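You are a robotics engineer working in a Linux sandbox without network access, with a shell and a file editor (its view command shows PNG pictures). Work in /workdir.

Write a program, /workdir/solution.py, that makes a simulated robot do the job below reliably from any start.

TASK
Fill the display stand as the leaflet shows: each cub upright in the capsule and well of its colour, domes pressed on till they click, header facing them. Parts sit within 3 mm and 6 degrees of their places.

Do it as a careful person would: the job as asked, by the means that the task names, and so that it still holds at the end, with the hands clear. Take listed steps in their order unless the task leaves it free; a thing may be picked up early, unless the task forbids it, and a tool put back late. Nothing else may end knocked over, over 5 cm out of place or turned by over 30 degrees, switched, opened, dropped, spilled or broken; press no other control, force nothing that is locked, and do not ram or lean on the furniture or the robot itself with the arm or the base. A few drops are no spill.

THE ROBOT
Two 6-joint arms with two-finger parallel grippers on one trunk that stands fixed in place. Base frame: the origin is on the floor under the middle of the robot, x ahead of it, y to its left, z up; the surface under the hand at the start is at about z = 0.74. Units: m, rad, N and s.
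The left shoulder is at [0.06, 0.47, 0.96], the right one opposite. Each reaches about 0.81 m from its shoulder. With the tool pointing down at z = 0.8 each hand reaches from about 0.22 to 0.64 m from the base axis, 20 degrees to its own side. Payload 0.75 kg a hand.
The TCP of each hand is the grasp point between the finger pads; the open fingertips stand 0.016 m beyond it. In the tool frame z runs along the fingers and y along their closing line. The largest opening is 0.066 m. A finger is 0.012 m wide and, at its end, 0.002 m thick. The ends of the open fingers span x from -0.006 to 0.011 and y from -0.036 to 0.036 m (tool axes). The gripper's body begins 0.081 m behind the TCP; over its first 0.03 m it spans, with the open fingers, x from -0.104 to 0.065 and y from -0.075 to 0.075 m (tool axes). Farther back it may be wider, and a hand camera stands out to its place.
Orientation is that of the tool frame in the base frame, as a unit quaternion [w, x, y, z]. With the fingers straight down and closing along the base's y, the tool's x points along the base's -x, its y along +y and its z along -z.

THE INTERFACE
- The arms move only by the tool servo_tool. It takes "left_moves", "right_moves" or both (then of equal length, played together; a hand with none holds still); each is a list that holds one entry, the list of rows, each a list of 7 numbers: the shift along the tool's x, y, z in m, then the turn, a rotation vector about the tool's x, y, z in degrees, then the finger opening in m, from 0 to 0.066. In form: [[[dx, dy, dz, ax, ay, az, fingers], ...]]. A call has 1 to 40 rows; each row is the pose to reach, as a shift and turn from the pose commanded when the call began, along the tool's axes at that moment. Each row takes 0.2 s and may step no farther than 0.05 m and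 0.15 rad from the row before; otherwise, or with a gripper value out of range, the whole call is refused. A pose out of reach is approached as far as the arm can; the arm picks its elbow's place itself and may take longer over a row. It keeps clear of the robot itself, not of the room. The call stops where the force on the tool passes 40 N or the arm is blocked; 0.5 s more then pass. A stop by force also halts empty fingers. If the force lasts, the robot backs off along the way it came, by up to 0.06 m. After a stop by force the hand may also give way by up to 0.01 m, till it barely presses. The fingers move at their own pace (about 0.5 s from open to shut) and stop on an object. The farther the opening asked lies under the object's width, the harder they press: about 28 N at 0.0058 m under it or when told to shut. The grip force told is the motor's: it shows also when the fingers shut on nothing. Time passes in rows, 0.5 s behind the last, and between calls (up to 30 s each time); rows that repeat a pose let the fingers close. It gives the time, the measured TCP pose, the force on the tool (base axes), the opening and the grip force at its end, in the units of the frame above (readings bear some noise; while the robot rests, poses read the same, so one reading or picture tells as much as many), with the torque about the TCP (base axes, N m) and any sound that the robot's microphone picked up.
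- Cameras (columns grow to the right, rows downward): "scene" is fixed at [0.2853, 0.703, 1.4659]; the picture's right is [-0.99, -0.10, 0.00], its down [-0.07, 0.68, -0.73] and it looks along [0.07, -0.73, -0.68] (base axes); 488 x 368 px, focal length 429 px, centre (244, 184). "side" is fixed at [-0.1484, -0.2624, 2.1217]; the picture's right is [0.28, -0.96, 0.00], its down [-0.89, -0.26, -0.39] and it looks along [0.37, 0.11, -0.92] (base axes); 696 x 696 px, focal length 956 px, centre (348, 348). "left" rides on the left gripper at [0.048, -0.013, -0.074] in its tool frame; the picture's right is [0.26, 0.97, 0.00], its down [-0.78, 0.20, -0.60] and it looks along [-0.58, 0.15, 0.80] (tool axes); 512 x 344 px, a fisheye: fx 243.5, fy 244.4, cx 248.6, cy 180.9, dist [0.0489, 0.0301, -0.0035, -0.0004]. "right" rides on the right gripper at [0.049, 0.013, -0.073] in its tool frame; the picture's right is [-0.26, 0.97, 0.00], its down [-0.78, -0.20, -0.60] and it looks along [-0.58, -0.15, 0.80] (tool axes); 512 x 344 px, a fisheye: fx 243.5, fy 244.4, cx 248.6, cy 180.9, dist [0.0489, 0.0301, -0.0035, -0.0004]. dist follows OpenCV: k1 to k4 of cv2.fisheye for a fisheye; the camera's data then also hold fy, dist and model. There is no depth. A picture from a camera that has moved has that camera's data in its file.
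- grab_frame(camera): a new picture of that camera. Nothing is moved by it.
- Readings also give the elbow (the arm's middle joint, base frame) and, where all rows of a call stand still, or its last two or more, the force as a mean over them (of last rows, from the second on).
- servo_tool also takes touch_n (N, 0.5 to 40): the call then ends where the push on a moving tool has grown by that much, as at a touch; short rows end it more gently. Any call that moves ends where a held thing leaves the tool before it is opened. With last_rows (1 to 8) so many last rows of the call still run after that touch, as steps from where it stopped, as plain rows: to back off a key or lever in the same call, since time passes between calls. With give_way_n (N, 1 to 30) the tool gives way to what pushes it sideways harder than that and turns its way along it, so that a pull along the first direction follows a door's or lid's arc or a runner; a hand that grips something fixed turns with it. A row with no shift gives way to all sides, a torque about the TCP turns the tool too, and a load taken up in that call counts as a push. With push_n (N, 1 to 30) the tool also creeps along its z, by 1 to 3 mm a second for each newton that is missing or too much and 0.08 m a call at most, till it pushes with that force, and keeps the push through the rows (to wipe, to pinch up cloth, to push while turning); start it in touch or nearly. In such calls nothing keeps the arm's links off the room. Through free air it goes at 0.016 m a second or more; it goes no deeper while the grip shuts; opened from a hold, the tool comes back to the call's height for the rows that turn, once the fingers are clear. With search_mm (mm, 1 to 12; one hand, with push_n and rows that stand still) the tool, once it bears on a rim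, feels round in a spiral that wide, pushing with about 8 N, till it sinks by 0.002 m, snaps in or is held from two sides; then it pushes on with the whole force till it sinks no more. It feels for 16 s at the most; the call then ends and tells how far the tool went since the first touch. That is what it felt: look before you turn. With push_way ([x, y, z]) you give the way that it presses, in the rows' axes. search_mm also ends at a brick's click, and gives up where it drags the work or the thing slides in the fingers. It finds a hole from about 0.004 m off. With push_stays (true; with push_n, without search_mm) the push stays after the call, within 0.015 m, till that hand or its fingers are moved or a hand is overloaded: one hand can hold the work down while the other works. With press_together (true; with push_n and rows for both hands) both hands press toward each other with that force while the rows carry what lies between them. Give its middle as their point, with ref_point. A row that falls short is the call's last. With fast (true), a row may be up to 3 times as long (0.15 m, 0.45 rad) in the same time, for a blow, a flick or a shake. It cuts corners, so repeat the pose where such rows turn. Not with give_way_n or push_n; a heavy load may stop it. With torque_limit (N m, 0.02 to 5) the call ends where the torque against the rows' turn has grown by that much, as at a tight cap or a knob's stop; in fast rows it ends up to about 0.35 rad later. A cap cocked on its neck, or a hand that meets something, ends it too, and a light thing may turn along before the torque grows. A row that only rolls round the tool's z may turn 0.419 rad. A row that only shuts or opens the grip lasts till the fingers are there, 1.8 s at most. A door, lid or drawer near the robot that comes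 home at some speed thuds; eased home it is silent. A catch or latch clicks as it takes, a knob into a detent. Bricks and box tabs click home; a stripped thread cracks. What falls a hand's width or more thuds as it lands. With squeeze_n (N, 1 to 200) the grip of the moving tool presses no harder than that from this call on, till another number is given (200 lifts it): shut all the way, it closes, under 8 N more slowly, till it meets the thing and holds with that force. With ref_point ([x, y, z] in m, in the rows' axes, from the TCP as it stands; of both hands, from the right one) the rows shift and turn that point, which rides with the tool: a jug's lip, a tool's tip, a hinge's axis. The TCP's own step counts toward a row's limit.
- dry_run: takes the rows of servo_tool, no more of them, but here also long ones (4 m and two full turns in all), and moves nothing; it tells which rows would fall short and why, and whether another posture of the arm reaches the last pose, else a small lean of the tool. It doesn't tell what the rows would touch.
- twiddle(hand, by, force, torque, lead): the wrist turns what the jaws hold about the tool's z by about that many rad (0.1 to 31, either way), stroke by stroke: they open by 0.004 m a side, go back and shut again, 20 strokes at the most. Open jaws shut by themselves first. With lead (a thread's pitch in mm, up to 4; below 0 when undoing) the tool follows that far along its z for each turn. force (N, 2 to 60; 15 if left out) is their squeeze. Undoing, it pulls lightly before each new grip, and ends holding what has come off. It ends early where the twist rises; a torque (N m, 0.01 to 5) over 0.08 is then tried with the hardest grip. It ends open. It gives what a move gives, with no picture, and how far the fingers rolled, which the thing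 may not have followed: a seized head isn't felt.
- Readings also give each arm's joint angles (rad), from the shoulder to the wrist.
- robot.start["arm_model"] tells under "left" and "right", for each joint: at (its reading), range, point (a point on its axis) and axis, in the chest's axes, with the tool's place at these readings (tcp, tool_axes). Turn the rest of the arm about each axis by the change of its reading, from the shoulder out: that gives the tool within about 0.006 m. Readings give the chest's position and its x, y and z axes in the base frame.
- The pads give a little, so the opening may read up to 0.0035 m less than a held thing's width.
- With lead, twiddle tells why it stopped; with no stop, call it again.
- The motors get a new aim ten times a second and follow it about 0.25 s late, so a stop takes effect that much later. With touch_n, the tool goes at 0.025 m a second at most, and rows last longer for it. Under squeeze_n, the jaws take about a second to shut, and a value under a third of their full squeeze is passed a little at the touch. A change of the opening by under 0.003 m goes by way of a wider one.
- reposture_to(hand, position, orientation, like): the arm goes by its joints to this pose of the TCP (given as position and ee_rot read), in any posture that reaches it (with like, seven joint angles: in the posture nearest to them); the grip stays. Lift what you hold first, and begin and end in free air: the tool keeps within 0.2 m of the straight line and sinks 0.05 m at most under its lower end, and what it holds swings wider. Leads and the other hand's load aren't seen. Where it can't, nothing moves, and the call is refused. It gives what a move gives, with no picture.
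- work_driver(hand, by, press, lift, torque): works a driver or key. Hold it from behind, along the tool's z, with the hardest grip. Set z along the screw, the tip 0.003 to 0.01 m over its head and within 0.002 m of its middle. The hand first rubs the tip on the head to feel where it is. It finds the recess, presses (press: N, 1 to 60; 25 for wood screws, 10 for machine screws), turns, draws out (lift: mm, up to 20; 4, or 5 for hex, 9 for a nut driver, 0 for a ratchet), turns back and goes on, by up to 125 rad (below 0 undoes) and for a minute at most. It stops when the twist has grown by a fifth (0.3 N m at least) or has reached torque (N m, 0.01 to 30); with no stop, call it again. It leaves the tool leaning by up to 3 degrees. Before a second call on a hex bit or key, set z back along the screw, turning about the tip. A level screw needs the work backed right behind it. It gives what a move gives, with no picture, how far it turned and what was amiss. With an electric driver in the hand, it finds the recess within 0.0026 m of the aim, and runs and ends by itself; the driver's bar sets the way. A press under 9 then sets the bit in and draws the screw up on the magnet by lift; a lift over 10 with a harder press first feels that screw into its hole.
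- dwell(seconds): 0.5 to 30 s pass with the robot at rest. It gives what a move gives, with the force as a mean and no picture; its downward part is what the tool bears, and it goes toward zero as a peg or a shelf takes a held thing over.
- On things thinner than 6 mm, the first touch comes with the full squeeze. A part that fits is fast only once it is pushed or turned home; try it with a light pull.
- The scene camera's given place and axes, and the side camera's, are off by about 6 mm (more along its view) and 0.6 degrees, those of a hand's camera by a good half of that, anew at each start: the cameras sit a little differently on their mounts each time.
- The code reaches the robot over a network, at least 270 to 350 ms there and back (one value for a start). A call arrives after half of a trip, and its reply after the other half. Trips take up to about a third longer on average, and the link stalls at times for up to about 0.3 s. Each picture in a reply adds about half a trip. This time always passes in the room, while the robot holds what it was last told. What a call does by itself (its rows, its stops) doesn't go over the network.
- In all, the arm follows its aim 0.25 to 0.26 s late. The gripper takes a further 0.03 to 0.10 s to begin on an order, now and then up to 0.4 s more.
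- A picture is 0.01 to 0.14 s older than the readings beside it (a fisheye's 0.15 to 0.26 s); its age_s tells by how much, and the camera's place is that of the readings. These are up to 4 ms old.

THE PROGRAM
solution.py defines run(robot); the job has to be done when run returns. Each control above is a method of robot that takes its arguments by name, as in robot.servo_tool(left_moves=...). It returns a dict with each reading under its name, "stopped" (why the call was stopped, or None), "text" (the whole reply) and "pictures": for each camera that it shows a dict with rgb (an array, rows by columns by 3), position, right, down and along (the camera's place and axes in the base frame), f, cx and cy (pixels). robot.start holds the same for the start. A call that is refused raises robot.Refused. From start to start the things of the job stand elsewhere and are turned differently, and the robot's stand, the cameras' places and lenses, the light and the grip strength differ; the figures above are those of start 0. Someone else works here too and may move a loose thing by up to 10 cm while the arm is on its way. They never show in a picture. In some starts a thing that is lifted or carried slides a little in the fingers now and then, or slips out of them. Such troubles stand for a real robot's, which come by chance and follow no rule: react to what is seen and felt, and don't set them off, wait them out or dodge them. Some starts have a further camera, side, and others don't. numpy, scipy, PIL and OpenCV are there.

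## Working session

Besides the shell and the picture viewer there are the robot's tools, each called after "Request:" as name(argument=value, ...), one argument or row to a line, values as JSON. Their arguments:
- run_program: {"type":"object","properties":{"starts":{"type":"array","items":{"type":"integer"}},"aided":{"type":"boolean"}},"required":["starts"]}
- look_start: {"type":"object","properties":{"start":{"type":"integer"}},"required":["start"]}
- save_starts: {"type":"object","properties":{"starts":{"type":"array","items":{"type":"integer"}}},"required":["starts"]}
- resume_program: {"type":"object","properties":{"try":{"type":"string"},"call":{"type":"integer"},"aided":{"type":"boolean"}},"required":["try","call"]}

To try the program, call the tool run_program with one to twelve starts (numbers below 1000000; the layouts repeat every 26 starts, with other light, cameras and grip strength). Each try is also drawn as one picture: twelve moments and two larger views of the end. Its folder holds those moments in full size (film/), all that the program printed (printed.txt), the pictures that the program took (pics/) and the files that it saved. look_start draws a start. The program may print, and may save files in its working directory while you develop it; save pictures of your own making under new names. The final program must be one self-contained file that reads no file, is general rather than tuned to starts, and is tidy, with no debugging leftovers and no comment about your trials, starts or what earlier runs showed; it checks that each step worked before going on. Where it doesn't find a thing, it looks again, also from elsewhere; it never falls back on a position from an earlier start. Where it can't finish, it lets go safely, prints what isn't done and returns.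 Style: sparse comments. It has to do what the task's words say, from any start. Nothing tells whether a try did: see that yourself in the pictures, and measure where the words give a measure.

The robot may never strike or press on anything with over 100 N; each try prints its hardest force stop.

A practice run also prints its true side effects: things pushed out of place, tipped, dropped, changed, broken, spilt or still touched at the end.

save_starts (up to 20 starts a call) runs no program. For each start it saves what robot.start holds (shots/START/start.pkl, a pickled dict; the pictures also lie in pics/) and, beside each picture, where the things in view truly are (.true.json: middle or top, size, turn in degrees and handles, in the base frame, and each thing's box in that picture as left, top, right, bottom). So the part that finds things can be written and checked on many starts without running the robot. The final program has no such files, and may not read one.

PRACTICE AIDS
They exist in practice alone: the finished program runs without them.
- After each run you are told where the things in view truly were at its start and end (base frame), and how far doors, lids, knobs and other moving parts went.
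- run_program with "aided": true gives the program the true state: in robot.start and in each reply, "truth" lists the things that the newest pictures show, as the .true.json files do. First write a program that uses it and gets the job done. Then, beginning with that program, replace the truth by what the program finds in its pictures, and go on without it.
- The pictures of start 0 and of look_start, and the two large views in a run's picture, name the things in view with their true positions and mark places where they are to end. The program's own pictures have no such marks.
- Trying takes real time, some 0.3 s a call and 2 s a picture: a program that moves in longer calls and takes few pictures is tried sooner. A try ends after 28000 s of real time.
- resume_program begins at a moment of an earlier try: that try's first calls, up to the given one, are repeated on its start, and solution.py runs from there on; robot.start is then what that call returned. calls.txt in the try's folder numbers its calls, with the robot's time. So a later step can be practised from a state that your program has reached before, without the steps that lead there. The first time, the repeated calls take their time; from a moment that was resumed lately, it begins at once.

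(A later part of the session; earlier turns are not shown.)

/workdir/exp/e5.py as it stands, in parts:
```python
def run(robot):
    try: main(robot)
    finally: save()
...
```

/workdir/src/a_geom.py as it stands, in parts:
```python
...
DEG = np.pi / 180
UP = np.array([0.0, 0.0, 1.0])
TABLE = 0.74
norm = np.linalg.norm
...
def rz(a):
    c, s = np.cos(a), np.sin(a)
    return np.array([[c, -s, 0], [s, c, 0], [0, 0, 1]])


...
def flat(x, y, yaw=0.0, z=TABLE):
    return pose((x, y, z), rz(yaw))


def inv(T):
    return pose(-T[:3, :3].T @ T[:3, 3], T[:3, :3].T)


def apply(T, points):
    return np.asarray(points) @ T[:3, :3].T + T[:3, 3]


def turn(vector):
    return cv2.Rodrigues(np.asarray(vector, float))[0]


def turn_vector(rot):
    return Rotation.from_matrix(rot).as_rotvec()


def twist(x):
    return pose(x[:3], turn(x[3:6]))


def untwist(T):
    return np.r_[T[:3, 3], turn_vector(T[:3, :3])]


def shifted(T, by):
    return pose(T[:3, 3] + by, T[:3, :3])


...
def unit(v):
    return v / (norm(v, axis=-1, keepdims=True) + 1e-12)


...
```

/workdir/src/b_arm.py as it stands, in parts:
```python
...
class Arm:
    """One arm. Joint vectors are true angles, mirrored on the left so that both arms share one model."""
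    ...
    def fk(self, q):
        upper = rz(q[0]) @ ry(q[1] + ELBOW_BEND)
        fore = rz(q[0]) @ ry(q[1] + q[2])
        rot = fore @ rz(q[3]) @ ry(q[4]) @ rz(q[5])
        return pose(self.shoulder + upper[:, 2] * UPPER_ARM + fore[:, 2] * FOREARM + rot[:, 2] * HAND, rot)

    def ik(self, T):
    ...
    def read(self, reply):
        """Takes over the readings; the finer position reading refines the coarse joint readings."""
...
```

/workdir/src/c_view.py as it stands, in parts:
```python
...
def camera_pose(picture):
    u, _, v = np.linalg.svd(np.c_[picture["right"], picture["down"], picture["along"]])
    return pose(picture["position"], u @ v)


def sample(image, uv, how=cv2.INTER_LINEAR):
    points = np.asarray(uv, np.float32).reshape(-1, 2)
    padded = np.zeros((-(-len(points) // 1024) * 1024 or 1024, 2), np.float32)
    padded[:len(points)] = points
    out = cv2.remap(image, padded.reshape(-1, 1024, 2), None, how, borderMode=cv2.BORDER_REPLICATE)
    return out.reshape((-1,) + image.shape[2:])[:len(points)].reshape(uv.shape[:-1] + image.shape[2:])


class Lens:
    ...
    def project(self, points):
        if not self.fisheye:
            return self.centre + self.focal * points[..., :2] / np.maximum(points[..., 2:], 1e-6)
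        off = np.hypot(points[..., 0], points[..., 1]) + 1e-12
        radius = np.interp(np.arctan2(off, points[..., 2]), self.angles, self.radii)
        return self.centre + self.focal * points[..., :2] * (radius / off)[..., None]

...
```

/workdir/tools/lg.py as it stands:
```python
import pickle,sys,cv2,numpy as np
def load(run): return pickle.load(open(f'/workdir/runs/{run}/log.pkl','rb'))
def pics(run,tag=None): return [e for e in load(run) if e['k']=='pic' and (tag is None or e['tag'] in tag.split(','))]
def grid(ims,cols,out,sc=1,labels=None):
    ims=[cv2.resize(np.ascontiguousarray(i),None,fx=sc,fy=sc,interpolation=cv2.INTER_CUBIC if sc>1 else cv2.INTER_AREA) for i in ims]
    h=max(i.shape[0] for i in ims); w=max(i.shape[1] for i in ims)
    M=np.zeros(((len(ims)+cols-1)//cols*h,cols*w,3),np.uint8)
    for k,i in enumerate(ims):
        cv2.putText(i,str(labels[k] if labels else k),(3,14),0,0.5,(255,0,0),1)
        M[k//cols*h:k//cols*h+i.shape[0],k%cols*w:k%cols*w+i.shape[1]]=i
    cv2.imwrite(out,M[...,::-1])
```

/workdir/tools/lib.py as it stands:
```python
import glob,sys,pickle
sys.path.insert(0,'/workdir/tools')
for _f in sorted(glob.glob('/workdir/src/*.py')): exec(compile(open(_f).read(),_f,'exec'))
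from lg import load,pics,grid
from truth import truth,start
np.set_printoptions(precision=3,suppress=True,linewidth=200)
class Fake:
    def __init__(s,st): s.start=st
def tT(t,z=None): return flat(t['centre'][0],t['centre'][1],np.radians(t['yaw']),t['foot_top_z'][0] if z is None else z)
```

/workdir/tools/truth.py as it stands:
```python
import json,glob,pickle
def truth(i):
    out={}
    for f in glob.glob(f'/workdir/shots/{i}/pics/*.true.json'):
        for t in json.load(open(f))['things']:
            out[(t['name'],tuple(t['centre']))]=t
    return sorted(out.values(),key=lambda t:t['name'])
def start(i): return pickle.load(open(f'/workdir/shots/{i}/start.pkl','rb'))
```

View /workdir/v/a.png

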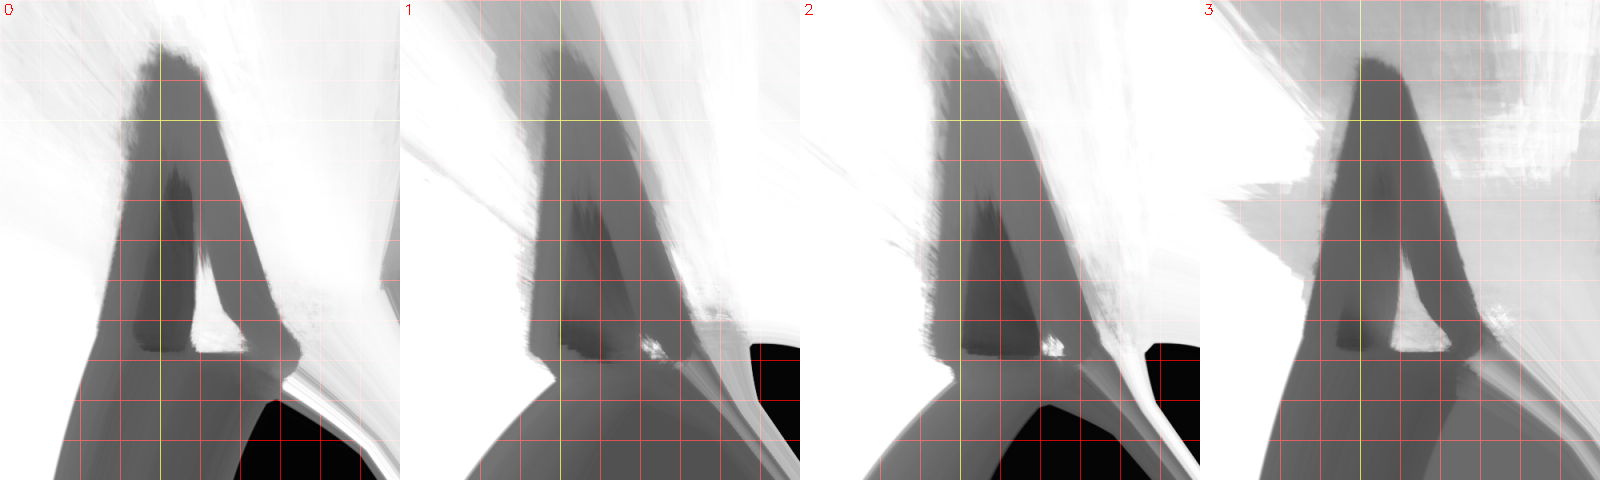

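```bash
cd /workdir; export OMP_NUM_THREADS=1
cat > /tmp/f2.py <<'EOF'
exec(open('/workdir/tools/lib.py').read())
def model(g,gap):
    # g: x1,z1 (tip -x), x2,z2 (tip +x), x0,y0 (at z=-.04), x3,y3 (outer edge at z=-.02), t (tip thickness)
    P=[];T=[];N=[]
    for s in(-1,1):
        h=gap/2
        a=np.array([g[0],s*h,g[1]]); b=np.array([g[2],s*h,g[3]]); c=np.array([g[4],s*(h+g[5]),-0.04]); b2=b+[0,s*g[8],0]; d=np.array([g[6],s*(h+g[7]),-0.02])
        for p,q,t,n in((a,c,np.linspace(.08,.7,14),[-1,0,0]),(a,b,np.linspace(.25,.75,7),[0,0,1]),(b2,d,np.linspace(.1,.8,14),[0,s,0])):
            P.append(p+t[:,None]*(q-p)); T.append(np.tile(unit(q-p),(len(t),1))); N.append(np.tile(n,(len(t),1)))
    return map(np.concatenate,(P,T,N))
def nrm(L,C,P,T,N):
    uv=L.project(apply(C,P)); d=L.project(apply(C,P+1e-4*T))-uv; n=unit(d[:,::-1]*[1,-1])
    return uv,n*np.sign(((L.project(apply(C,P+1e-4*N))-uv)*n).sum(1))[:,None]
def meas(im,uv,n,w):
    st=np.arange(-w-2,w+2.01,.5); pr=sample(im,uv[:,None]+n[:,None]*st[:,None],cv2.INTER_CUBIC)
    r=ndimage.gaussian_filter1d(pr,2,axis=1,order=1,mode='nearest'); k=r[:,4:-4].argmax(1)+4; i=np.arange(len(k)); a,b,c=r[i,k-1],r[i,k],r[i,k+1]
    return uv+n*(st[k]+.5*np.clip(.5*(a-c)/(a-2*b+c-1e-9),-1,1))[:,None],(b>3)&(b>=a)&(b>=c)
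D=[]
for side in('left','right'):
  for i in range(40):
    st=start(i); A=Arm(Fake(st),side); p=st['pictures'][side]
    ims=[(p['rgb'],A.gap)]
    if i in(9,2,24):
        ims+=[(e['pic']['rgb'],e['g']) for e in pics('005_start%d'%i,'half') if e['h']==side]
        ims+=[(e['pic']['rgb'],e['g']) for e in pics('005_start%d'%i,'cal') if e['h']==side][:2]
    D.append(dict(side=side,i=i,L=Lens(p),M=A.given_mount,ims=[(a.astype(np.float32).mean(-1),g) for a,g in ims],x=np.zeros(6)))
g=np.array([-.001,.016,.010,.012,-.01,.001,.02,.01,.001])
G=np.array(list(itertools.product(np.arange(-6,7),np.arange(-6,7),np.arange(-14,15))))*.001
for d in D:
    im,gap=d['ims'][0]; P,T,N=model(g,gap); C=inv(d['M']); uv,n=nrm(d['L'],C,P,T,N); b=cv2.GaussianBlur(np.log(im+10),(0,0),1.2)
    U=d['L'].project(apply(C,P)[None]-G[:,None]); s=np.clip(sample(b,U+2*n)-sample(b,U-2*n),-.8,.8).sum(1); d['x'][:3]=G[s.argmax()]
def res(d,g,x):
    C=inv(d['M']@twist(x)); return np.r_[np.concatenate([((d['L'].project(apply(C,next(model(g,gap))))-m)*n).sum(1)*ok for (im,gap),(m,n,ok) in zip(d['ims'],d['m'])]),x[:3]/.02,x[3:]/.02]
for w in(5,4,3,2,2):
    for d in D:
        d['m']=[]
        for im,gap in d['ims']:
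            uv,n=nrm(d['L'],inv(d['M']@twist(d['x'])),*model(g,gap)); m,ok=meas(im,uv,n,w); d['m'].append((m,n,ok))
    for it in range(3):
        H=np.zeros((9,9)); b=np.zeros(9); K=[]
        for d in D:
            r=res(d,g,d['x']); W=1/np.sqrt(1+(r/(w/5))**2); W[-6:]=1
            Jg=np.array([res(d,g+1e-6*e,d['x'])-r for e in np.eye(9)]).T/1e-6*W[:,None]; Jx=np.array([res(d,g,d['x']+1e-6*e)-r for e in np.eye(6)]).T/1e-6*W[:,None]; r=r*W
            Pi=np.linalg.pinv(Jx); K.append((Pi@r,Pi@Jg)); Q=Jg-Jx@Pi@Jg; H+=Q.T@Q; b+=Q.T@r
        H+=np.eye(9)*1e2
        dg=-np.linalg.solve(H,b); g=g+dg
        for d,(a,B) in zip(D,K): d['x']=d['x']-a-B@dg
    R=np.array([np.median(abs(res(d,g,d['x']))) for d in D]); X=np.array([d['x'] for d in D])
    print(g*1000,np.median(R),R.max())
for k in(slice(0,40),slice(40,80)): print(X[k].mean(0)*[1e3,1e3,1e3,57,57,57],X[k].std(0)*[1e3,1e3,1e3,57,57,57])
for d in D:
    if d['i'] in(9,2,24): print(d['side'],d['i'],d['x']*[1e3,1e3,1e3,57,57,57],np.median(abs(res(d,g,d['x']))))
pickle.dump((g,{(d['side'],d['i']):d['x'] for d in D}),open('/workdir/v/fing.pkl','wb'))
out=[]
for d in (D[9],D[49],D[24],D[42]):
    im=cv2.resize(np.dstack([d['ims'][0][0]]*3).astype(np.uint8),None,fx=3,fy=3,interpolation=cv2.INTER_CUBIC)
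    for u in d['L'].project(apply(inv(d['M']@twist(d['x'])),next(model(g,d['ims'][0][1])))): cv2.circle(im,tuple(np.round(u*3+1).astype(int)),1,(255,0,0),-1)
    out.append(im[250:750,300:1200])
grid(out,2,'/workdir/v/a.png',0.9)
EOF
time python3 /tmp/f2.py
```

```text
[ -1.465  16.907   8.464  16.633 -19.473   4.612  16.802  16.951   2.037] 0.0892423850853627 0.3095975782609115
[ -1.454  16.741   8.283  16.645 -21.46    5.442  15.798  17.673   2.289] 0.0790296452079918 0.2330678318870051
[ -1.456  16.464   8.274  16.367 -21.417   5.437  15.73   17.534   2.294] 0.07608582850028456 0.12962897233616633
[ -1.456  16.444   8.271  16.35  -21.414   5.439  15.727  17.518   2.306] 0.07399752223935083 0.11912570463539357
[ -1.456  16.451   8.27   16.355 -21.42    5.44   15.728  17.522   2.31 ] 0.07404774948557591 0.11981968342023475
[-0.099 -0.037 -0.541 -0.02   0.128  0.046] [2.141 2.042 3.764 0.201 0.184 0.221]
[-0.054  0.03   0.532  0.002  0.067  0.016] [2.292 2.24  3.976 0.213 0.166 0.211]
left 2 [-0.81   2.294 -7.886  0.108  0.386 -0.159] 0.07996223640258876
left 9 [-2.165 -0.124  3.261  0.115  0.33   0.223] 0.10357879145082202
left 24 [-3.206 -1.867 -1.377  0.358  0.052  0.202] 0.11981968342023475
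right 2 [-2.018  1.36   9.282 -0.002  0.141  0.016] 0.09153011612805692
right 9 [-0.932  1.186  1.369 -0.287 -0.113 -0.124] 0.07941536786193257
right 24 [-1.985  1.378 -3.159 -0.252  0.019  0.008] 0.07876356532896997
real	0m31.888s
user	0m24.922s
sys	0m5.047s
```

View /workdir/v/a.png

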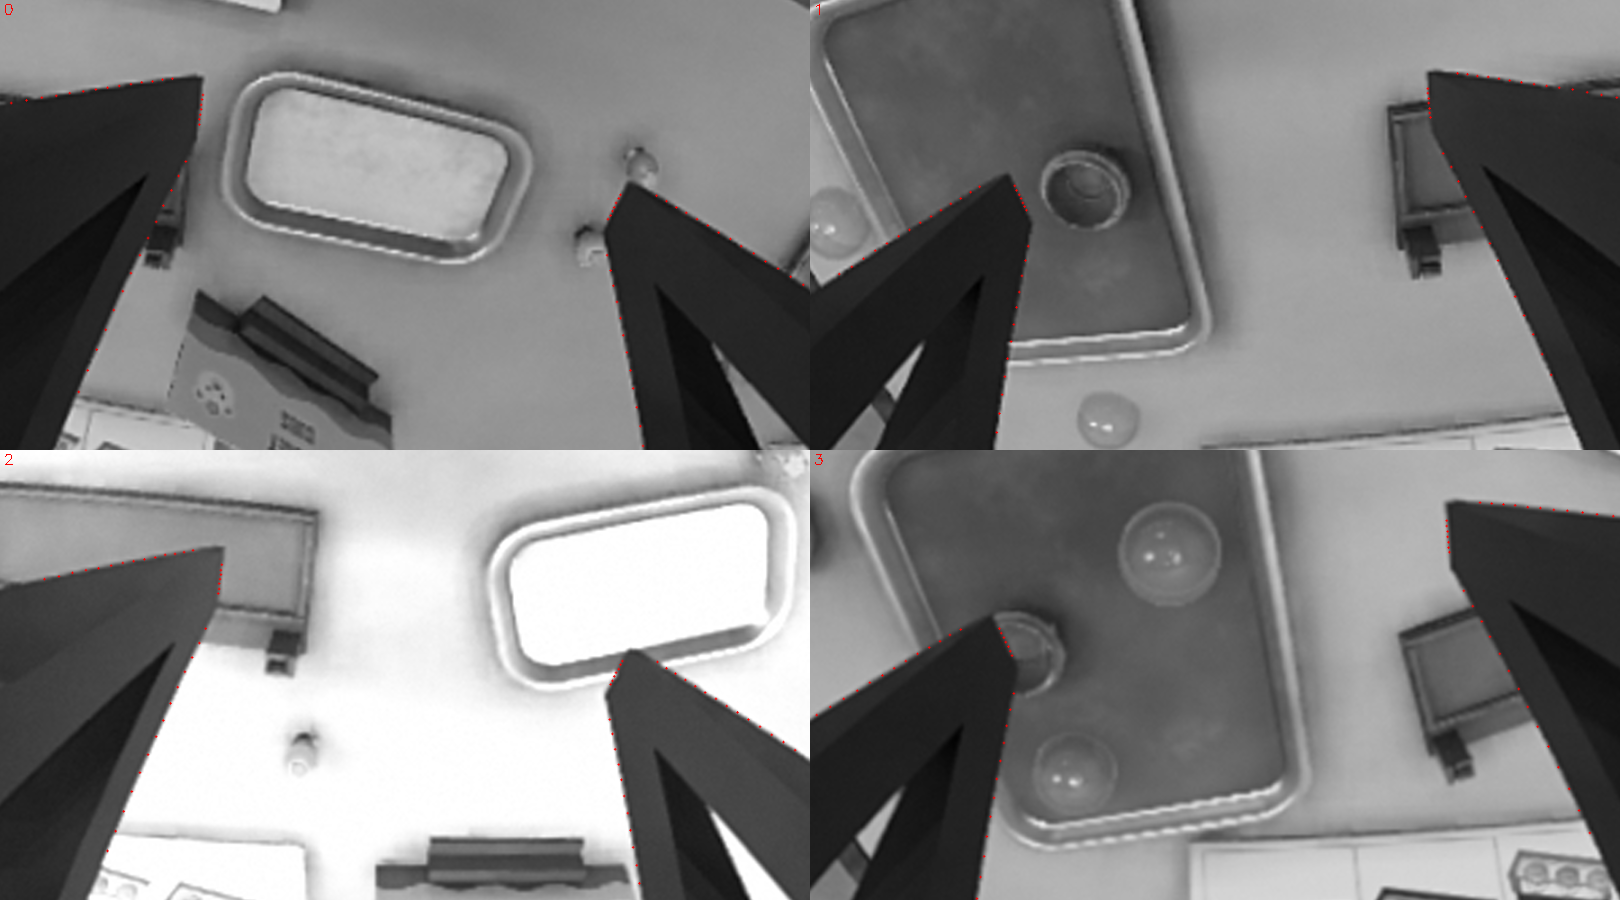

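```bash
cd /workdir/tools; export OMP_NUM_THREADS=1; python3 kin0.py 2>&1 | grep -v "^left\|^right" | grep -v grav | cut -c1-220
```

```text
005_start9 left 20 raw mean [ 4.69   5.125 -1.585  2.635  0.752  0.673] sd [2.505 2.142 2.013 0.349 0.904 0.608]
   offs rms [0.745 1.023 1.051 0.263 0.163 0.086] off [ 0.115  0.476 -1.265  1.495  3.103 -2.48 ] cam [-1.071  0.862  3.722] [0.229 0.25  0.173] k 
005_start9 right 20 raw mean [ 4.292 -2.469 -1.189 -3.301 -1.644  3.694] sd [1.95  1.55  1.372 0.335 0.454 0.393]
   offs rms [0.454 0.567 0.825 0.144 0.122 0.078] off [ 0.46   1.078 -1.462 -2.715  2.505 -2.332] cam [-1.112  1.919  0.165] [-0.33   0.008  0.011] k 
005_start2 left 29 raw mean [-0.349  3.916  7.193  0.002  1.363  2.081] sd [1.272 1.861 1.275 0.271 0.416 0.133]
   offs rms [0.403 0.387 0.555 0.352 0.136 0.089] off [ 0.338  0.316 -0.235 -0.706  0.315 -1.891] cam [ 0.076  3.742 -9.081] [0.015 0.096 0.061] k 
005_start2 right 22 raw mean [ 3.909  1.05  -4.365  1.668  1.168  1.36 ] sd [2.006 4.978 1.611 0.751 0.802 0.706]
   offs rms [0.549 0.467 0.509 0.182 0.13  0.125] off [-0.91  -0.694  0.707  2.975 -0.58  -3.741] cam [-1.408  1.201 10.433] [-0.126  0.038  0.031] k 
005_start24 left 11 raw mean [-1.101  0.512  1.674 -0.076  1.369 -2.787] sd [2.487 2.281 0.98  0.356 0.734 0.174]
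   offs rms [0.364 0.683 0.598 0.687 0.25  0.08 ] off [ 0.612 -0.137 -0.247 -1.342  0.749  3.881] cam [-2.309 -1.782 -0.731] [ 0.376 -0.097 -0.029] k 
005_start24 right 24 raw mean [ 3.189 -5.432  2.187 -0.901  0.246  0.804] sd [2.073 0.807 0.863 0.319 0.356 0.142]
   offs rms [0.431 0.293 0.423 0.26  0.098 0.073] off [-0.431  0.519 -0.514  0.033  1.201 -0.543] cam [-2.091  1.686 -4.362] [-0.483  0.119  0.112] k 
```

```bash
cd /workdir; export OMP_NUM_THREADS=1
cat >> src/c_view.py <<'EOF'


HUES = {"pink": 336, "blue": 214, "yellow": 47, "green": 145, "purple": 283}
COLOURS = ("pink", "blue", "yellow")
CHROMA = np.array([[1, 0], [-0.5, 0.866], [-0.5, -0.866]], np.float32)
# Two convex pieces of a finger: x, distance outside the opening, z.
FINGER = 0.001 * np.array([
    [(-1.5, 0, 16.4), (8.3, 0, 16.4), (8.3, 2.3, 16.4), (-1.5, 2.3, 16.4),
     (-27, 6, -56), (23, 6, -56), (23, 33, -56), (-27, 33, -56)],
    [(19, 5, -36), (19, 27, -36), (29, 5, -47), (29, 31, -47), (31, 6, -54), (31, 33, -54),
     (-27, 6, -70), (24, 60, -70)]])


def finger_points(points, gap, side):
    return (np.asarray(points) + (0, gap / 2, 0)) * (1, side, 1)


class View:
    """One picture, white-balanced on the grey table, with the place it was taken from."""

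    def __init__(self, picture, arm=None, white=None):
        self.lens, self.arm, self.given, self.cache = Lens(picture), arm, camera_pose(picture), {}
        if arm:
            self.gap, self.motor = arm.gap, arm.ik(self.given @ inv(arm.given_mount))
            if self.motor is None or np.abs(self.motor - arm.motor).max() > 0.01:
                self.motor = arm.motor
        self.white = self.table_colour(picture["rgb"]) if white is None else white
        self.rgb = picture["rgb"].astype(np.float32) / self.white.astype(np.float32)

    @property
    def pose(self):
        return self.arm.fk(self.motor + self.arm.offset) @ self.arm.mount if self.arm else self.given

    def project(self, points):
        return self.lens.project(apply(inv(self.pose), points))

    def on_level(self, uv, z):
        camera = self.pose
        rays = self.lens.rays(uv) @ camera[:3, :3].T
        return camera[:3, 3] + rays * ((z - camera[2, 3]) / np.minimum(rays[..., 2], -1e-3))[..., None]

    def table_colour(self, rgb):
        x, y = np.meshgrid(np.arange(0.22, 0.7, 0.01), np.arange(-0.5, 0.55, 0.01))
        uv = self.project(np.stack([x, y, 0 * x + TABLE], -1).reshape(-1, 3))
        pixels = sample(rgb.astype(np.float32), uv[self.clear(uv)]) + 1
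        pixels = pixels[pixels.sum(1) > np.percentile(pixels.sum(1), 35)]
        return np.median(pixels / pixels.mean(1, keepdims=True), 0) * np.percentile(pixels.mean(1), 35)

    def clear(self, uv):
        """Which picture points are neither outside nor behind the fingers."""
        if self.arm and "fingers" not in self.cache:
            mask = np.zeros(self.lens.size[::-1], np.uint8)
            s = np.linspace(0, 1, 7)[:, None, None, None]
            for piece, side in itertools.product(FINGER, (-1, 1)):
                corners = apply(inv(self.arm.mount), finger_points(piece, self.gap, side))
                chords = self.lens.project(s * corners + (1 - s) * corners[:, None]).round().astype(np.int32)
                for i, j, k in itertools.combinations(range(len(piece)), 3):
                    cv2.fillPoly(mask, [np.r_[chords[:, i, j], chords[:, j, k], chords[:, k, i]]], 255)
            self.cache["fingers"] = cv2.dilate(mask, np.ones((5, 5), np.uint8))
        inside = self.lens.inside(uv)
        return inside & (sample(self.cache["fingers"], uv) < 128) if self.arm else inside

    def image(self, name, blur=0):
        """How much each pixel shows of a colour, of light or of darkness."""
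        if (name, blur) not in self.cache:
            light = self.rgb.mean(-1)
            if blur:
                image = cv2.GaussianBlur(self.image(name), (0, 0), blur)
            elif name in HUES:
                chroma = self.rgb @ (CHROMA @ rz(HUES[name] * DEG)[:2, :2]).astype(np.float32)
                image = np.maximum(chroma[..., 0] - np.abs(chroma[..., 1]), 0) / (light + 0.25)
            else:
                image = light if name == "light" else -light
            self.cache[name, blur] = image
        return self.cache[name, blur]
EOF
cat > src/d_fit.py <<'EOF'


# ---------------------------------------------------------------- fitting shapes to edges

class Edge:
    """Model points where an image falls off outwards, or with ridge, where it has a thin crest."""

    def __init__(self, image, points, along, outward, ridge=False):
        self.image, self.points, self.ridge = image, np.asarray(points, float), ridge
        self.along, self.outward = (np.broadcast_to(v, self.points.shape) for v in (along, outward))

    def only(self, keep):
        return Edge(self.image, self.points[keep], self.along[keep], self.outward[keep], self.ridge)

    def seen(self, lens, C):
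        uv, ahead, out = (lens.project(apply(C, self.points + 1e-4 * d)) for d in (0, self.along, self.outward))
        normal = unit((ahead - uv)[:, ::-1] * (1, -1))
        return uv, normal * np.where(((out - uv) * normal).sum(1) < 0, -1, 1)[:, None]


def straight(image, a, b, outward, count, margin=0.08):
    a, b = np.asarray(a, float), np.asarray(b, float)
    return Edge(image, a + np.linspace(margin, 1 - margin, count)[:, None] * (b - a), unit(b - a), outward)


def around(count):
    a = np.linspace(0, 2 * np.pi, count, endpoint=False)
    return np.c_[np.cos(a), np.sin(a), 0 * a]


def circle(image, centre, radius, count, ridge=False):
    out = around(count)
    return Edge(image, centre + radius * out, np.cross(UP, out), out, ridge)


def lathe(profile, count=72):
    return np.concatenate([r * around(count) + z * UP for r, z in profile])


def outline(image, cloud, eye, count):
    """The silhouette of a convex cloud of points."""
    view = unit(cloud.mean(0) - eye)
    side = unit(np.cross(view, np.eye(3)[np.abs(view).argmin()]))
    out = around(count) @ np.array([side, np.cross(view, side), view])
    rays = cloud - eye
    points = cloud[((rays @ out.T) / (rays @ view)[:, None]).argmax(0)]
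    along = np.cross(view, out)
    return Edge(image, points, along, unit(np.cross(along, points - eye)))


def response(view, edge, uv, normal, width):
    inner, outer = (sample(view.image(edge.image, 0.6 * width), uv + s * width * normal) for s in (-1.5, 1.5))
    return 2 * sample(view.image(edge.image, 0.6 * width), uv) - inner - outer if edge.ridge else inner - outer


def trace(view, edges, C, reach, masked=True):
    """Finds the edges within reach pixels. Returns model points, found places, normals and how many were in view."""
    steps = np.arange(-reach - 2, reach + 2.01, 0.5)
    found, in_view = [], 0
    for edge in edges:
        uv, normal = edge.seen(view.lens, C)
        line = uv[:, None] + normal[:, None] * steps[:, None]
        profile = sample(view.image(edge.image), line, cv2.INTER_CUBIC)
        order, scale = (2, -5) if edge.ridge else (1, -5)
        gain = scale * ndimage.gaussian_filter1d(profile, 1.0 + order, axis=1, order=order, mode="nearest")
        k = (gain * np.exp(-0.5 * (steps / reach) ** 2))[:, 4:-4].argmax(1) + 4
        a, b, c = (gain[np.arange(len(k)), k + d] for d in (-1, 0, 1))
        shift = steps[k] + 0.25 * np.clip((c - a) / np.maximum(2 * b - a - c, 1e-6), -2, 2)
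        place = uv + normal * shift[:, None]
        clear = view.clear(uv) & view.clear(place) if masked else view.lens.inside(uv)
        good = clear & (b > 0.025) & (b > 0.93 * np.maximum(a, c))
        found.append((edge.points[good], place[good], normal[good]))
        in_view += clear.sum()
    return (*map(np.concatenate, zip(*found)), in_view)


def misses(lens, C, traced):
    points, place, normal = traced[:3]
    return ((lens.project(apply(C, points)) - place) * normal).sum(1)


def softened(miss, scale):
    """Residuals whose squares sum to a Cauchy loss, so that stray edges count little."""
    return np.sign(miss) * scale * np.sqrt(np.log1p((miss / scale) ** 2))


def solve(residuals, count, rounds=12):
    return least_squares(residuals, np.zeros(count), x_scale=0.01, diff_step=None, method="lm",
                         max_nfev=rounds * (count + 1), xtol=1e-4, ftol=1e-4).x


def finger_edges(gap):
    corners = 0.001 * np.array([(-1.46, 0, 16.45), (8.27, 0, 16.35), (-21.42, 5.44, -40),
                                (8.27, 2.31, 16.35), (15.73, 17.52, -20)])
    edges = []
    for side in (-1, 1):
        a, b, c, d, e = finger_points(corners, gap, side)
        edges += [straight("dark", a, a + 0.76 * (c - a), (-1, 0, 0), 16), straight("dark", a, b, UP, 7, 0.25),
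                  straight("dark", d, d + 0.9 * (e - d), (0, side, 0), 14, 0.11)]
    return edges


def find_mount(arm, views):
    """Sets where the hand camera truly sits, from the fingertips in its pictures."""
    lens, C = views[0].lens, inv(arm.given_mount)
    shifts = 0.001 * np.array(list(itertools.product(range(-8, 9), range(-8, 9), range(-16, 17))))
    score = 0
    for edge in finger_edges(views[0].gap):
        uv = lens.project(apply(C, edge.points) - shifts[:, None])
        score += np.clip(response(views[0], edge, uv, edge.seen(lens, C)[1], 1.5), -0.3, 0.3).sum(1)
    x = np.r_[shifts[score.argmax()], 0, 0, 0]
    for reach in (4, 3, 2):
        traced = [trace(view, finger_edges(view.gap), inv(twist(x)) @ C, reach, False) for view in views]
        x = x + solve(lambda d: np.concatenate([softened(misses(lens, inv(twist(x + d)) @ C, t), reach / 5)
                                                for t in traced] + [(x + d) / 0.02]), 6)
    arm.mount = arm.given_mount @ twist(x)
EOF
cat > src/e_shapes.py <<'EOF'


# ---------------------------------------------------------------- the parts

PITCH = 0.068
INSERT = np.array([0.102, 0.027, 0.014])


def well(colour):
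    return np.array([(COLOURS.index(colour) - 1) * PITCH, 0, 0])


def insert_edges(eye):
    x, y, z = INSERT
    edges = []
    for colour in COLOURS:
        edges += [circle(colour, well(colour) + z * UP, 0.0244, 40, True),
                  circle(colour, well(colour) + 0.006 * UP, 0.0127, 20)]
    for s in (-1, 1):
        edges += [straight("light", (-x, s * y, z), (x, s * y, z), (0, s, 0), 30, 0.03),
                  straight("light", (s * x, -y, z), (s * x, y, z), (s, 0, 0), 10)]
    return edges
EOF
cat >> tools/lib.py <<'EOF'
def views(run,tags=None):
    i=int(run.split('start')[1]); st=start(i); arms={}; out=[]
    for s in('left','right'):
        A=arms[s]=Arm(Fake(st),s); A.v0=View(st['pictures'][s],A); find_mount(A,[A.v0])
    for e in pics(run,tags):
        A=arms[e['h']]; A.motor=A.ik(camera_pose(e['pic'])@inv(A.given_mount)); A.gap=e['g']; v=View(e['pic'],A,A.v0.white); v.tag=e['tag']; v.truth=e['truth']; v.raw=e['pic']['rgb']; out.append(v)
    return arms,out
def show(v,sc=2):
    return cv2.resize(np.clip(v.rgb*170,0,255).astype(np.uint8),None,fx=sc,fy=sc,interpolation=cv2.INTER_CUBIC)
def dots(im,uv,sc=2,col=(255,0,0),r=1):
    for u in np.reshape(uv,(-1,2)):
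        if np.abs(u).max()<5000: cv2.circle(im,tuple(np.round((u+.5)*sc-.5).astype(int).tolist()),r,col,-1)
def tr(i,name): return [t for t in truth(i) if t['name']==name][0]
EOF
cat > /tmp/f3.py <<'EOF'
exec(open('/workdir/tools/lib.py').read())
import time
ims=[]
for run in('005_start9','005_start24'):
    t=time.time(); arms,V=views(run,'cal,shut,half'); print(time.time()-t,[untwist(inv(A.given_mount)@A.mount)*1000 for A in arms.values()],[A.v0.white for A in arms.values()])
    for v in [V[0]]+[v for v in V if v.tag!='cal'][:2]:
        v.clear(np.zeros((1,2))); im=show(v,1); im[v.cache['fingers']>0,0]+=60; ims.append(im)
grid(ims,3,'/workdir/v/a.png')
EOF
python3 /tmp/f3.py
```

```text
2.436157464981079 [array([-2.036, -0.306,  3.525,  0.401,  4.595,  3.533]), array([-1.096,  1.138,  1.214, -6.106, -0.414, -2.204])] [array([149.148, 147.507, 137.235], dtype=float32), array([161.504, 161.659, 153.522], dtype=float32)]
3.1364667415618896 [array([-3.192, -1.785, -1.541,  6.035,  0.312,  2.368]), array([-2.05 ,  1.416, -3.185, -4.228,  0.871,  0.156])] [array([247.237, 249.464, 248.34 ], dtype=float32), array([179.79 , 183.978, 178.321], dtype=float32)]
```

View /workdir/v/a.png

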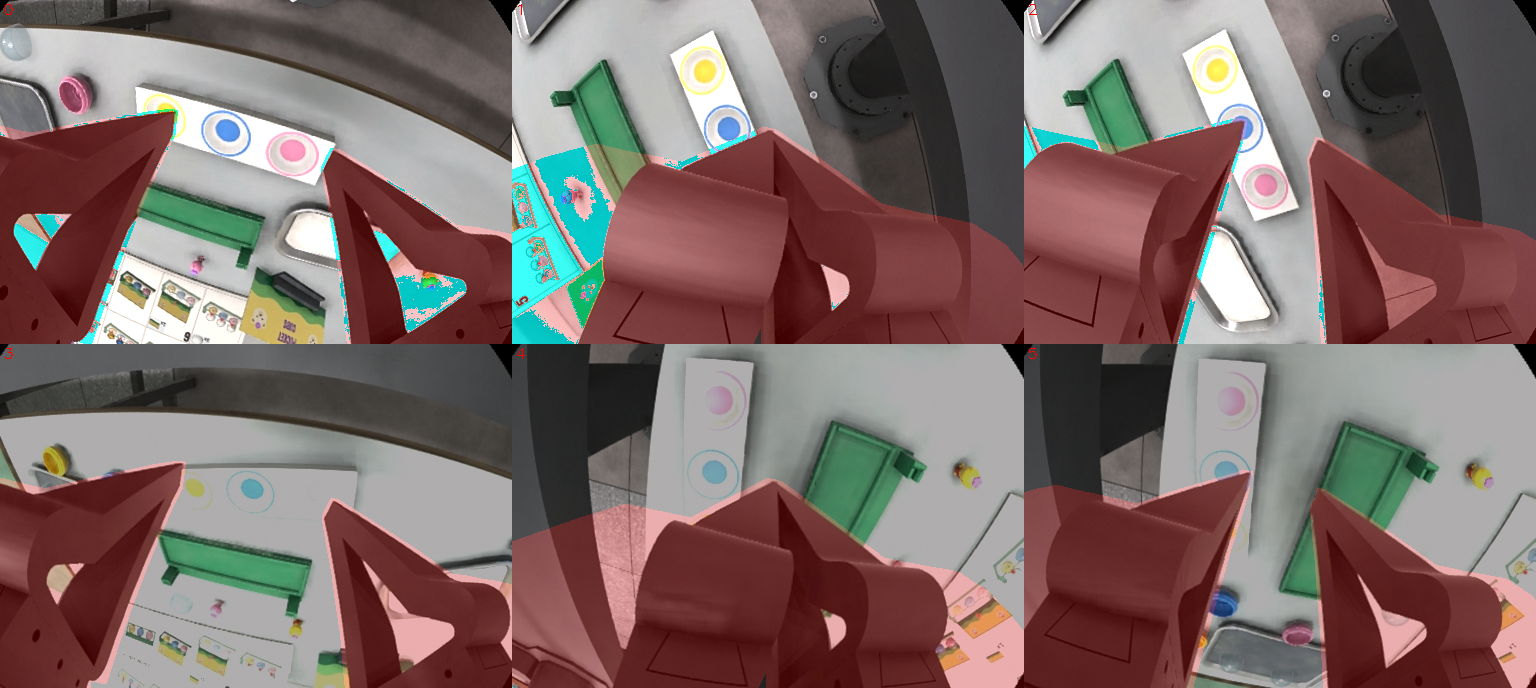

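```bash
cd /workdir; export OMP_NUM_THREADS=1
sed -i 's/\[(19, 5, -36), (19, 27, -36), (29, 5, -47), (29, 31, -47), (31, 6, -54), (31, 33, -54),/[(19, 5, -36), (19, 24, -36), (29, 5, -47), (29, 26, -47), (31, 6, -54), (31, 28, -54),/; s/(-27, 6, -70), (24, 60, -70)\]\])/(-27, 6, -70), (24, 40, -70)]])/' src/c_view.py
cat >> src/d_fit.py <<'EOF'


def search(views, shape, T, span, step, turns=(0,)):
    """The level shift and turn of a pose at which the shape's edges answer best."""
    ticks = np.arange(-span, span + step / 2, step)
    shifts = np.stack(np.meshgrid(ticks, ticks, [0.0]), -1).reshape(-1, 3)
    best = (-np.inf, T)
    for angle in turns:
        turned, score = pose(T[:3, 3], rz(angle) @ T[:3, :3]), np.zeros(len(shifts))
        for view in views:
            to_camera = inv(view.pose)
            C = to_camera @ turned
            width = float(np.clip(np.round(1.6 * step * view.lens.focal[0] / norm(C[:3, 3])) / 2, 1, 4))
            for edge in shape(inv(C)[:3, 3]):
                uv = view.lens.project(apply(C, edge.points) + (shifts @ to_camera[:3, :3].T)[:, None])
                gain = np.clip(response(view, edge, uv, edge.seen(view.lens, C)[1], width), -0.15, 0.15)
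                score += (gain * view.clear(uv)).sum(1)
        if score.max() > best[0]:
            best = (score.max(), shifted(turned, shifts[score.argmax()]))
    return best[1]


def fit(views, shape, T, spread, reaches=(4, 3, 2), anchor=None):
    """Refines a pose on the edges. spread is how far it is expected to lie from anchor, in base axes.
    Returns the pose, the share of the edges in view that fit, and the traced edges."""
    anchor, cameras = T if anchor is None else anchor, [inv(view.pose) for view in views]

    def moved(x):
        return pose(T[:3, 3] + x[:3], turn(x[3:]) @ T[:3, :3])

    def residuals(x):
        now = moved(x)
        away = np.r_[now[:3, 3] - anchor[:3, 3], turn_vector(now[:3, :3] @ anchor[:3, :3].T)]
        return np.concatenate([softened(misses(view.lens, C @ now, t), reach / 4)
                               for view, C, t in zip(views, cameras, traced)] + [2 * away / spread])

    for reach in reaches:
        traced = [trace(view, shape(inv(C @ T)[:3, 3]), C @ T, reach) for view, C in zip(views, cameras)]
        T = moved(solve(residuals, 6))
    hits = sum((np.abs(misses(view.lens, C @ T, t)) < 1).sum() for view, C, t in zip(views, cameras, traced))
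    return T, hits / max(sum(t[3] for t in traced), 20), traced
EOF
cat >> tools/lib.py <<'EOF'
def calib_truth(run,arms,V,name='well insert',shape=None,sel=None):
    shape=shape or insert_edges
    i=int(run.split('start')[1]); T0=tT(tr(i,name)); S=[]
    for v in V:
        if sel and v.tag not in sel: continue
        if not v.clear(v.project(apply(T0,np.array([[-.07,0,0],[0,0,0],[.07,0,0]])))).sum()>=2: continue
        T=search([v],shape,T0,0.03,0.002,np.radians([-4,0,4])); T,q,t=fit([v],shape,T,[.05,.05,.02,.1,.1,.2],(6,4,3,2))
        if q>0.6 and len(t[0][0])>120: S.append((v,t[0]))
    for A in arms.values():
        mine=[s for s in S if s[0].arm is A]
        if not mine: continue
        def f(x,sc):
            A.offset=x[:6]; return np.concatenate([softened(misses(v.lens,inv(v.pose)@T0@flat(*x[6:],0),t),sc)/np.sqrt(len(t[0])/10) for v,t in mine]+[x[:6]/.04,x[6:]/[.0003,.0003,.005]])
        x=np.zeros(9)
        for sc in(30,1): x=x+solve(lambda d:f(x+d,sc),9,30)
        f(x,1); print(run,A.side,len(mine),np.degrees(x[:6]),x[6:]*1000,np.round([np.median(abs(misses(v.lens,inv(v.pose)@T0@flat(*x[6:],0),t))) for v,t in mine],1))
def ortho(v,T,xr,yr,res,ax=(0,1),c=0):
    a,b=np.meshgrid(np.arange(xr[0],xr[1],res),np.arange(yr[1],yr[0],-res)); P=np.full(a.shape+(3,),float(c)); P[...,ax[0]]=a; P[...,ax[1]]=b
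    return sample(v.rgb,v.project(apply(T,P)),cv2.INTER_CUBIC)
EOF
cat > /tmp/f4.py <<'EOF'
exec(open('/workdir/tools/lib.py').read())
run='007_start25'; arms,V=views(run); calib_truth(run,arms,V)
print(arms['left'].offset.tolist())
T=tT(tr(25,'display stand')); ims=[]; lab=[]
for i in (8,14,15,17,18,22,23,24,25,26,27,12):
    v=V[i]; eye=apply(inv(T),v.pose[:3,3]); print(i,eye*1000)
    u=v.project(apply(T,[-0.1,0.025,0.02])); u=np.clip(u,[70,70],[512-70,344-70]).astype(int)
    im=v.rgb[u[1]-70:u[1]+70,u[0]-70:u[0]+70,1]; ims.append(np.dstack([np.clip(im*280-20,0,255).astype(np.uint8)]*3)); lab.append(i)
grid(ims,4,'/workdir/v/a.png',3,lab)
EOF
time python3 /tmp/f4.py
```

```text
007_start25 left 15 [-0.386 -0.173 -0.028  0.728 -0.115 -1.388] [-0.03  -0.044  4.009] [0.2 0.3 0.3 0.2 0.4 0.5 0.4 0.2 0.2 0.3 0.5 0.2 0.2 0.1 0.2]
[-0.006745005665648804, -0.0030154983504168047, -0.0004824896874943247, 0.012711670100096934, -0.0019996069467821047, -0.02423141064454765]
8 [-37.221 -36.586 199.195]
14 [ -2.095 -73.029 105.086]
15 [-27.567  45.723 140.356]
17 [-99.033 -90.125 114.638]
18 [-149.488  -33.933  116.89 ]
22 [-89.899 -17.447 139.593]
23 [-149.881   28.914  141.287]
24 [-48.541  38.067 136.858]
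25 [-116.343   88.017  145.817]
26 [-114.436   23.143  150.635]
27 [-92.804  14.351 144.681]
12 [-50.456   6.891 134.733]
real	0m10.163s
user	0m8.093s
sys	0m2.052s
```

View /workdir/v/a.png

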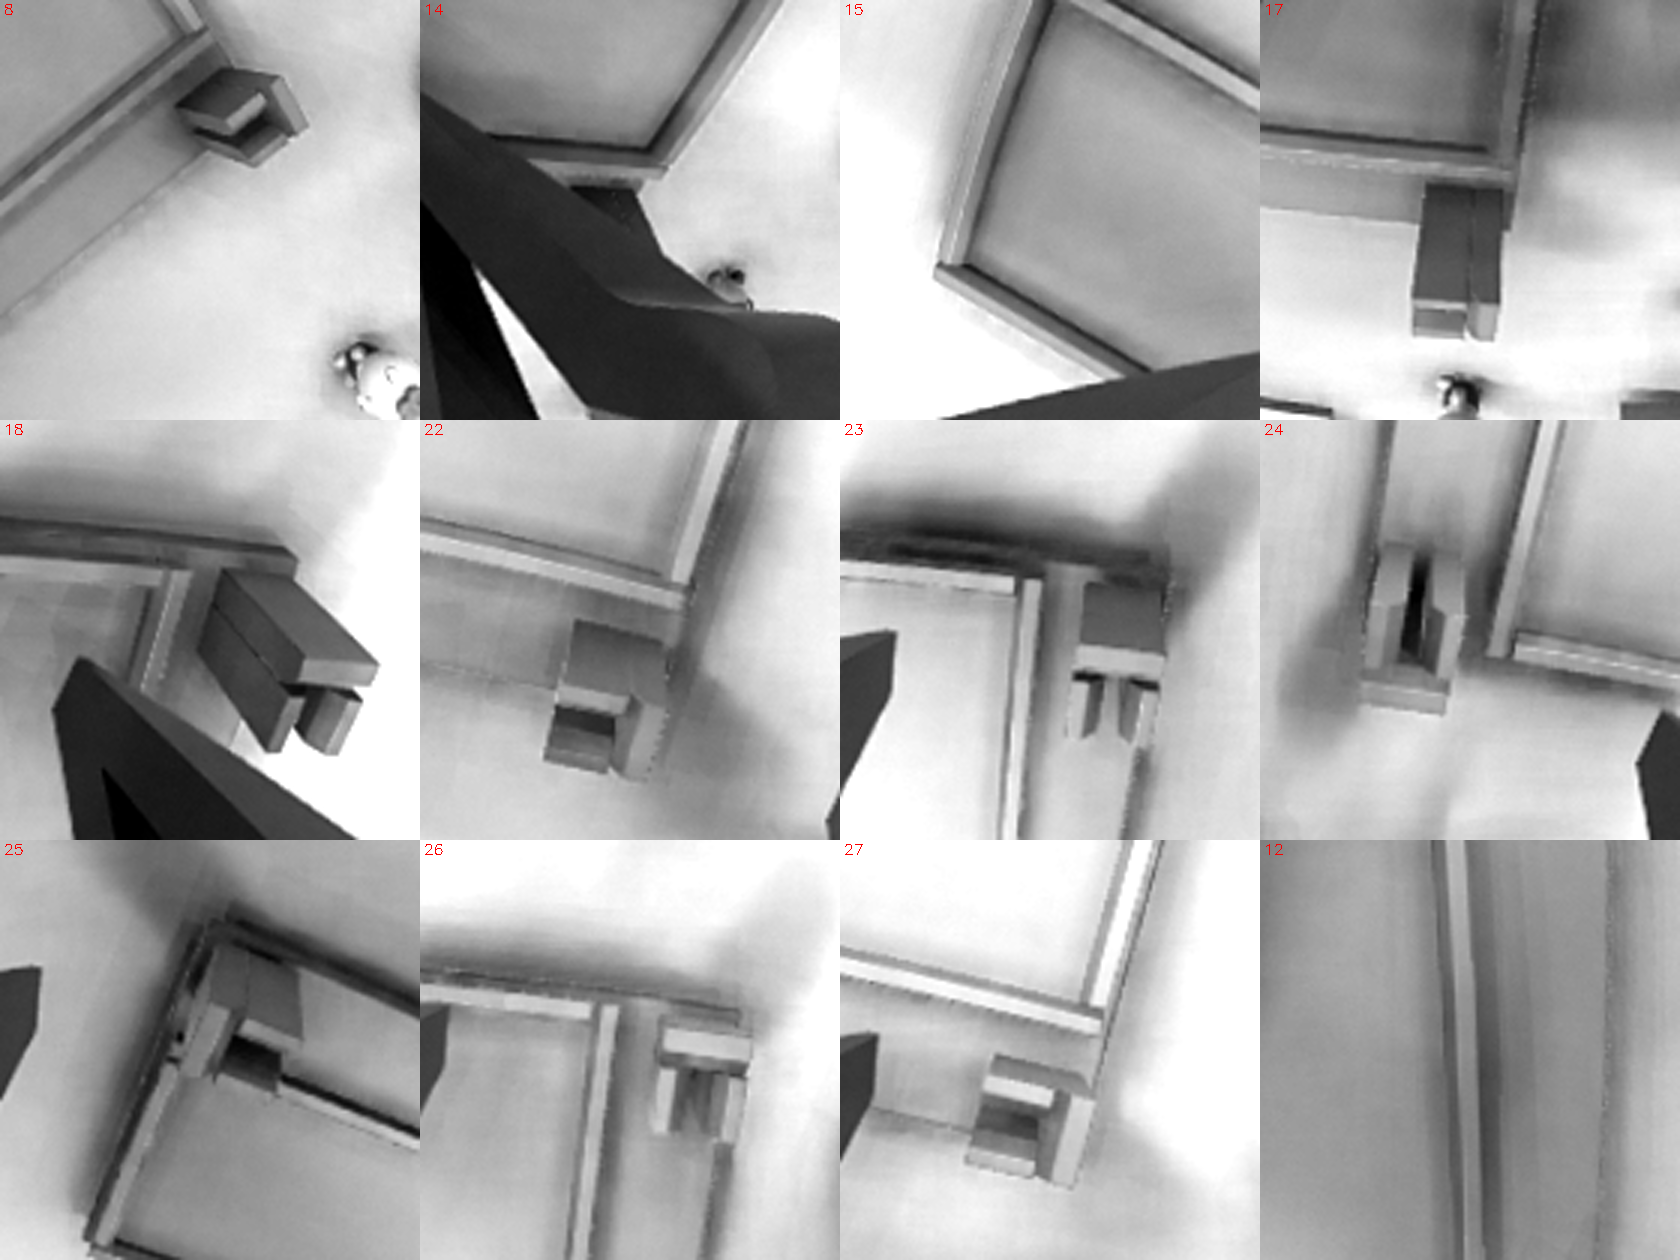

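```bash
cd /workdir; export OMP_NUM_THREADS=1
cat > /tmp/f5.py <<'EOF'
exec(open('/workdir/tools/lib.py').read())
run='007_start25'; arms,V=views(run); arms['left'].offset=np.array([-0.006745005665648804, -0.0030154983504168047, -0.0004824896874943247, 0.012711670100096934, -0.0019996069467821047, -0.02423141064454765])
T=tT(tr(25,'display stand')); ims=[]; lab=[]
def gridl(im,xr,yr,res):
    for x in np.arange(np.ceil(xr[0]*200),xr[1]*200): im[::4,int(round((x/200-xr[0])/res))]=(255,0,0) if x%2 else (255,255,0)
    for y in np.arange(np.floor(yr[0]*200)+1,yr[1]*200): im[min(int(round((yr[1]-y/200)/res)),len(im)-1),::4]=(255,0,0) if y%2 else (255,255,0)
    return im
xr,yr=(-0.12,-0.08),(0.005,0.05)
for z in (0.038,0.014,0.006):
  for i in (26,27,24,23):
    im=ortho(V[i],T,xr,yr,0.0001,c=z)[...,1]; ims.append(gridl(np.dstack([np.clip(im*250-20,0,255).astype(np.uint8)]*3),xr,yr,0.0001)); lab.append((i,z))
grid(ims,4,'/workdir/v/a.png',1,lab)
EOF
time python3 /tmp/f5.py
```

```text
real	0m3.422s
user	0m2.449s
sys	0m1.021s
```

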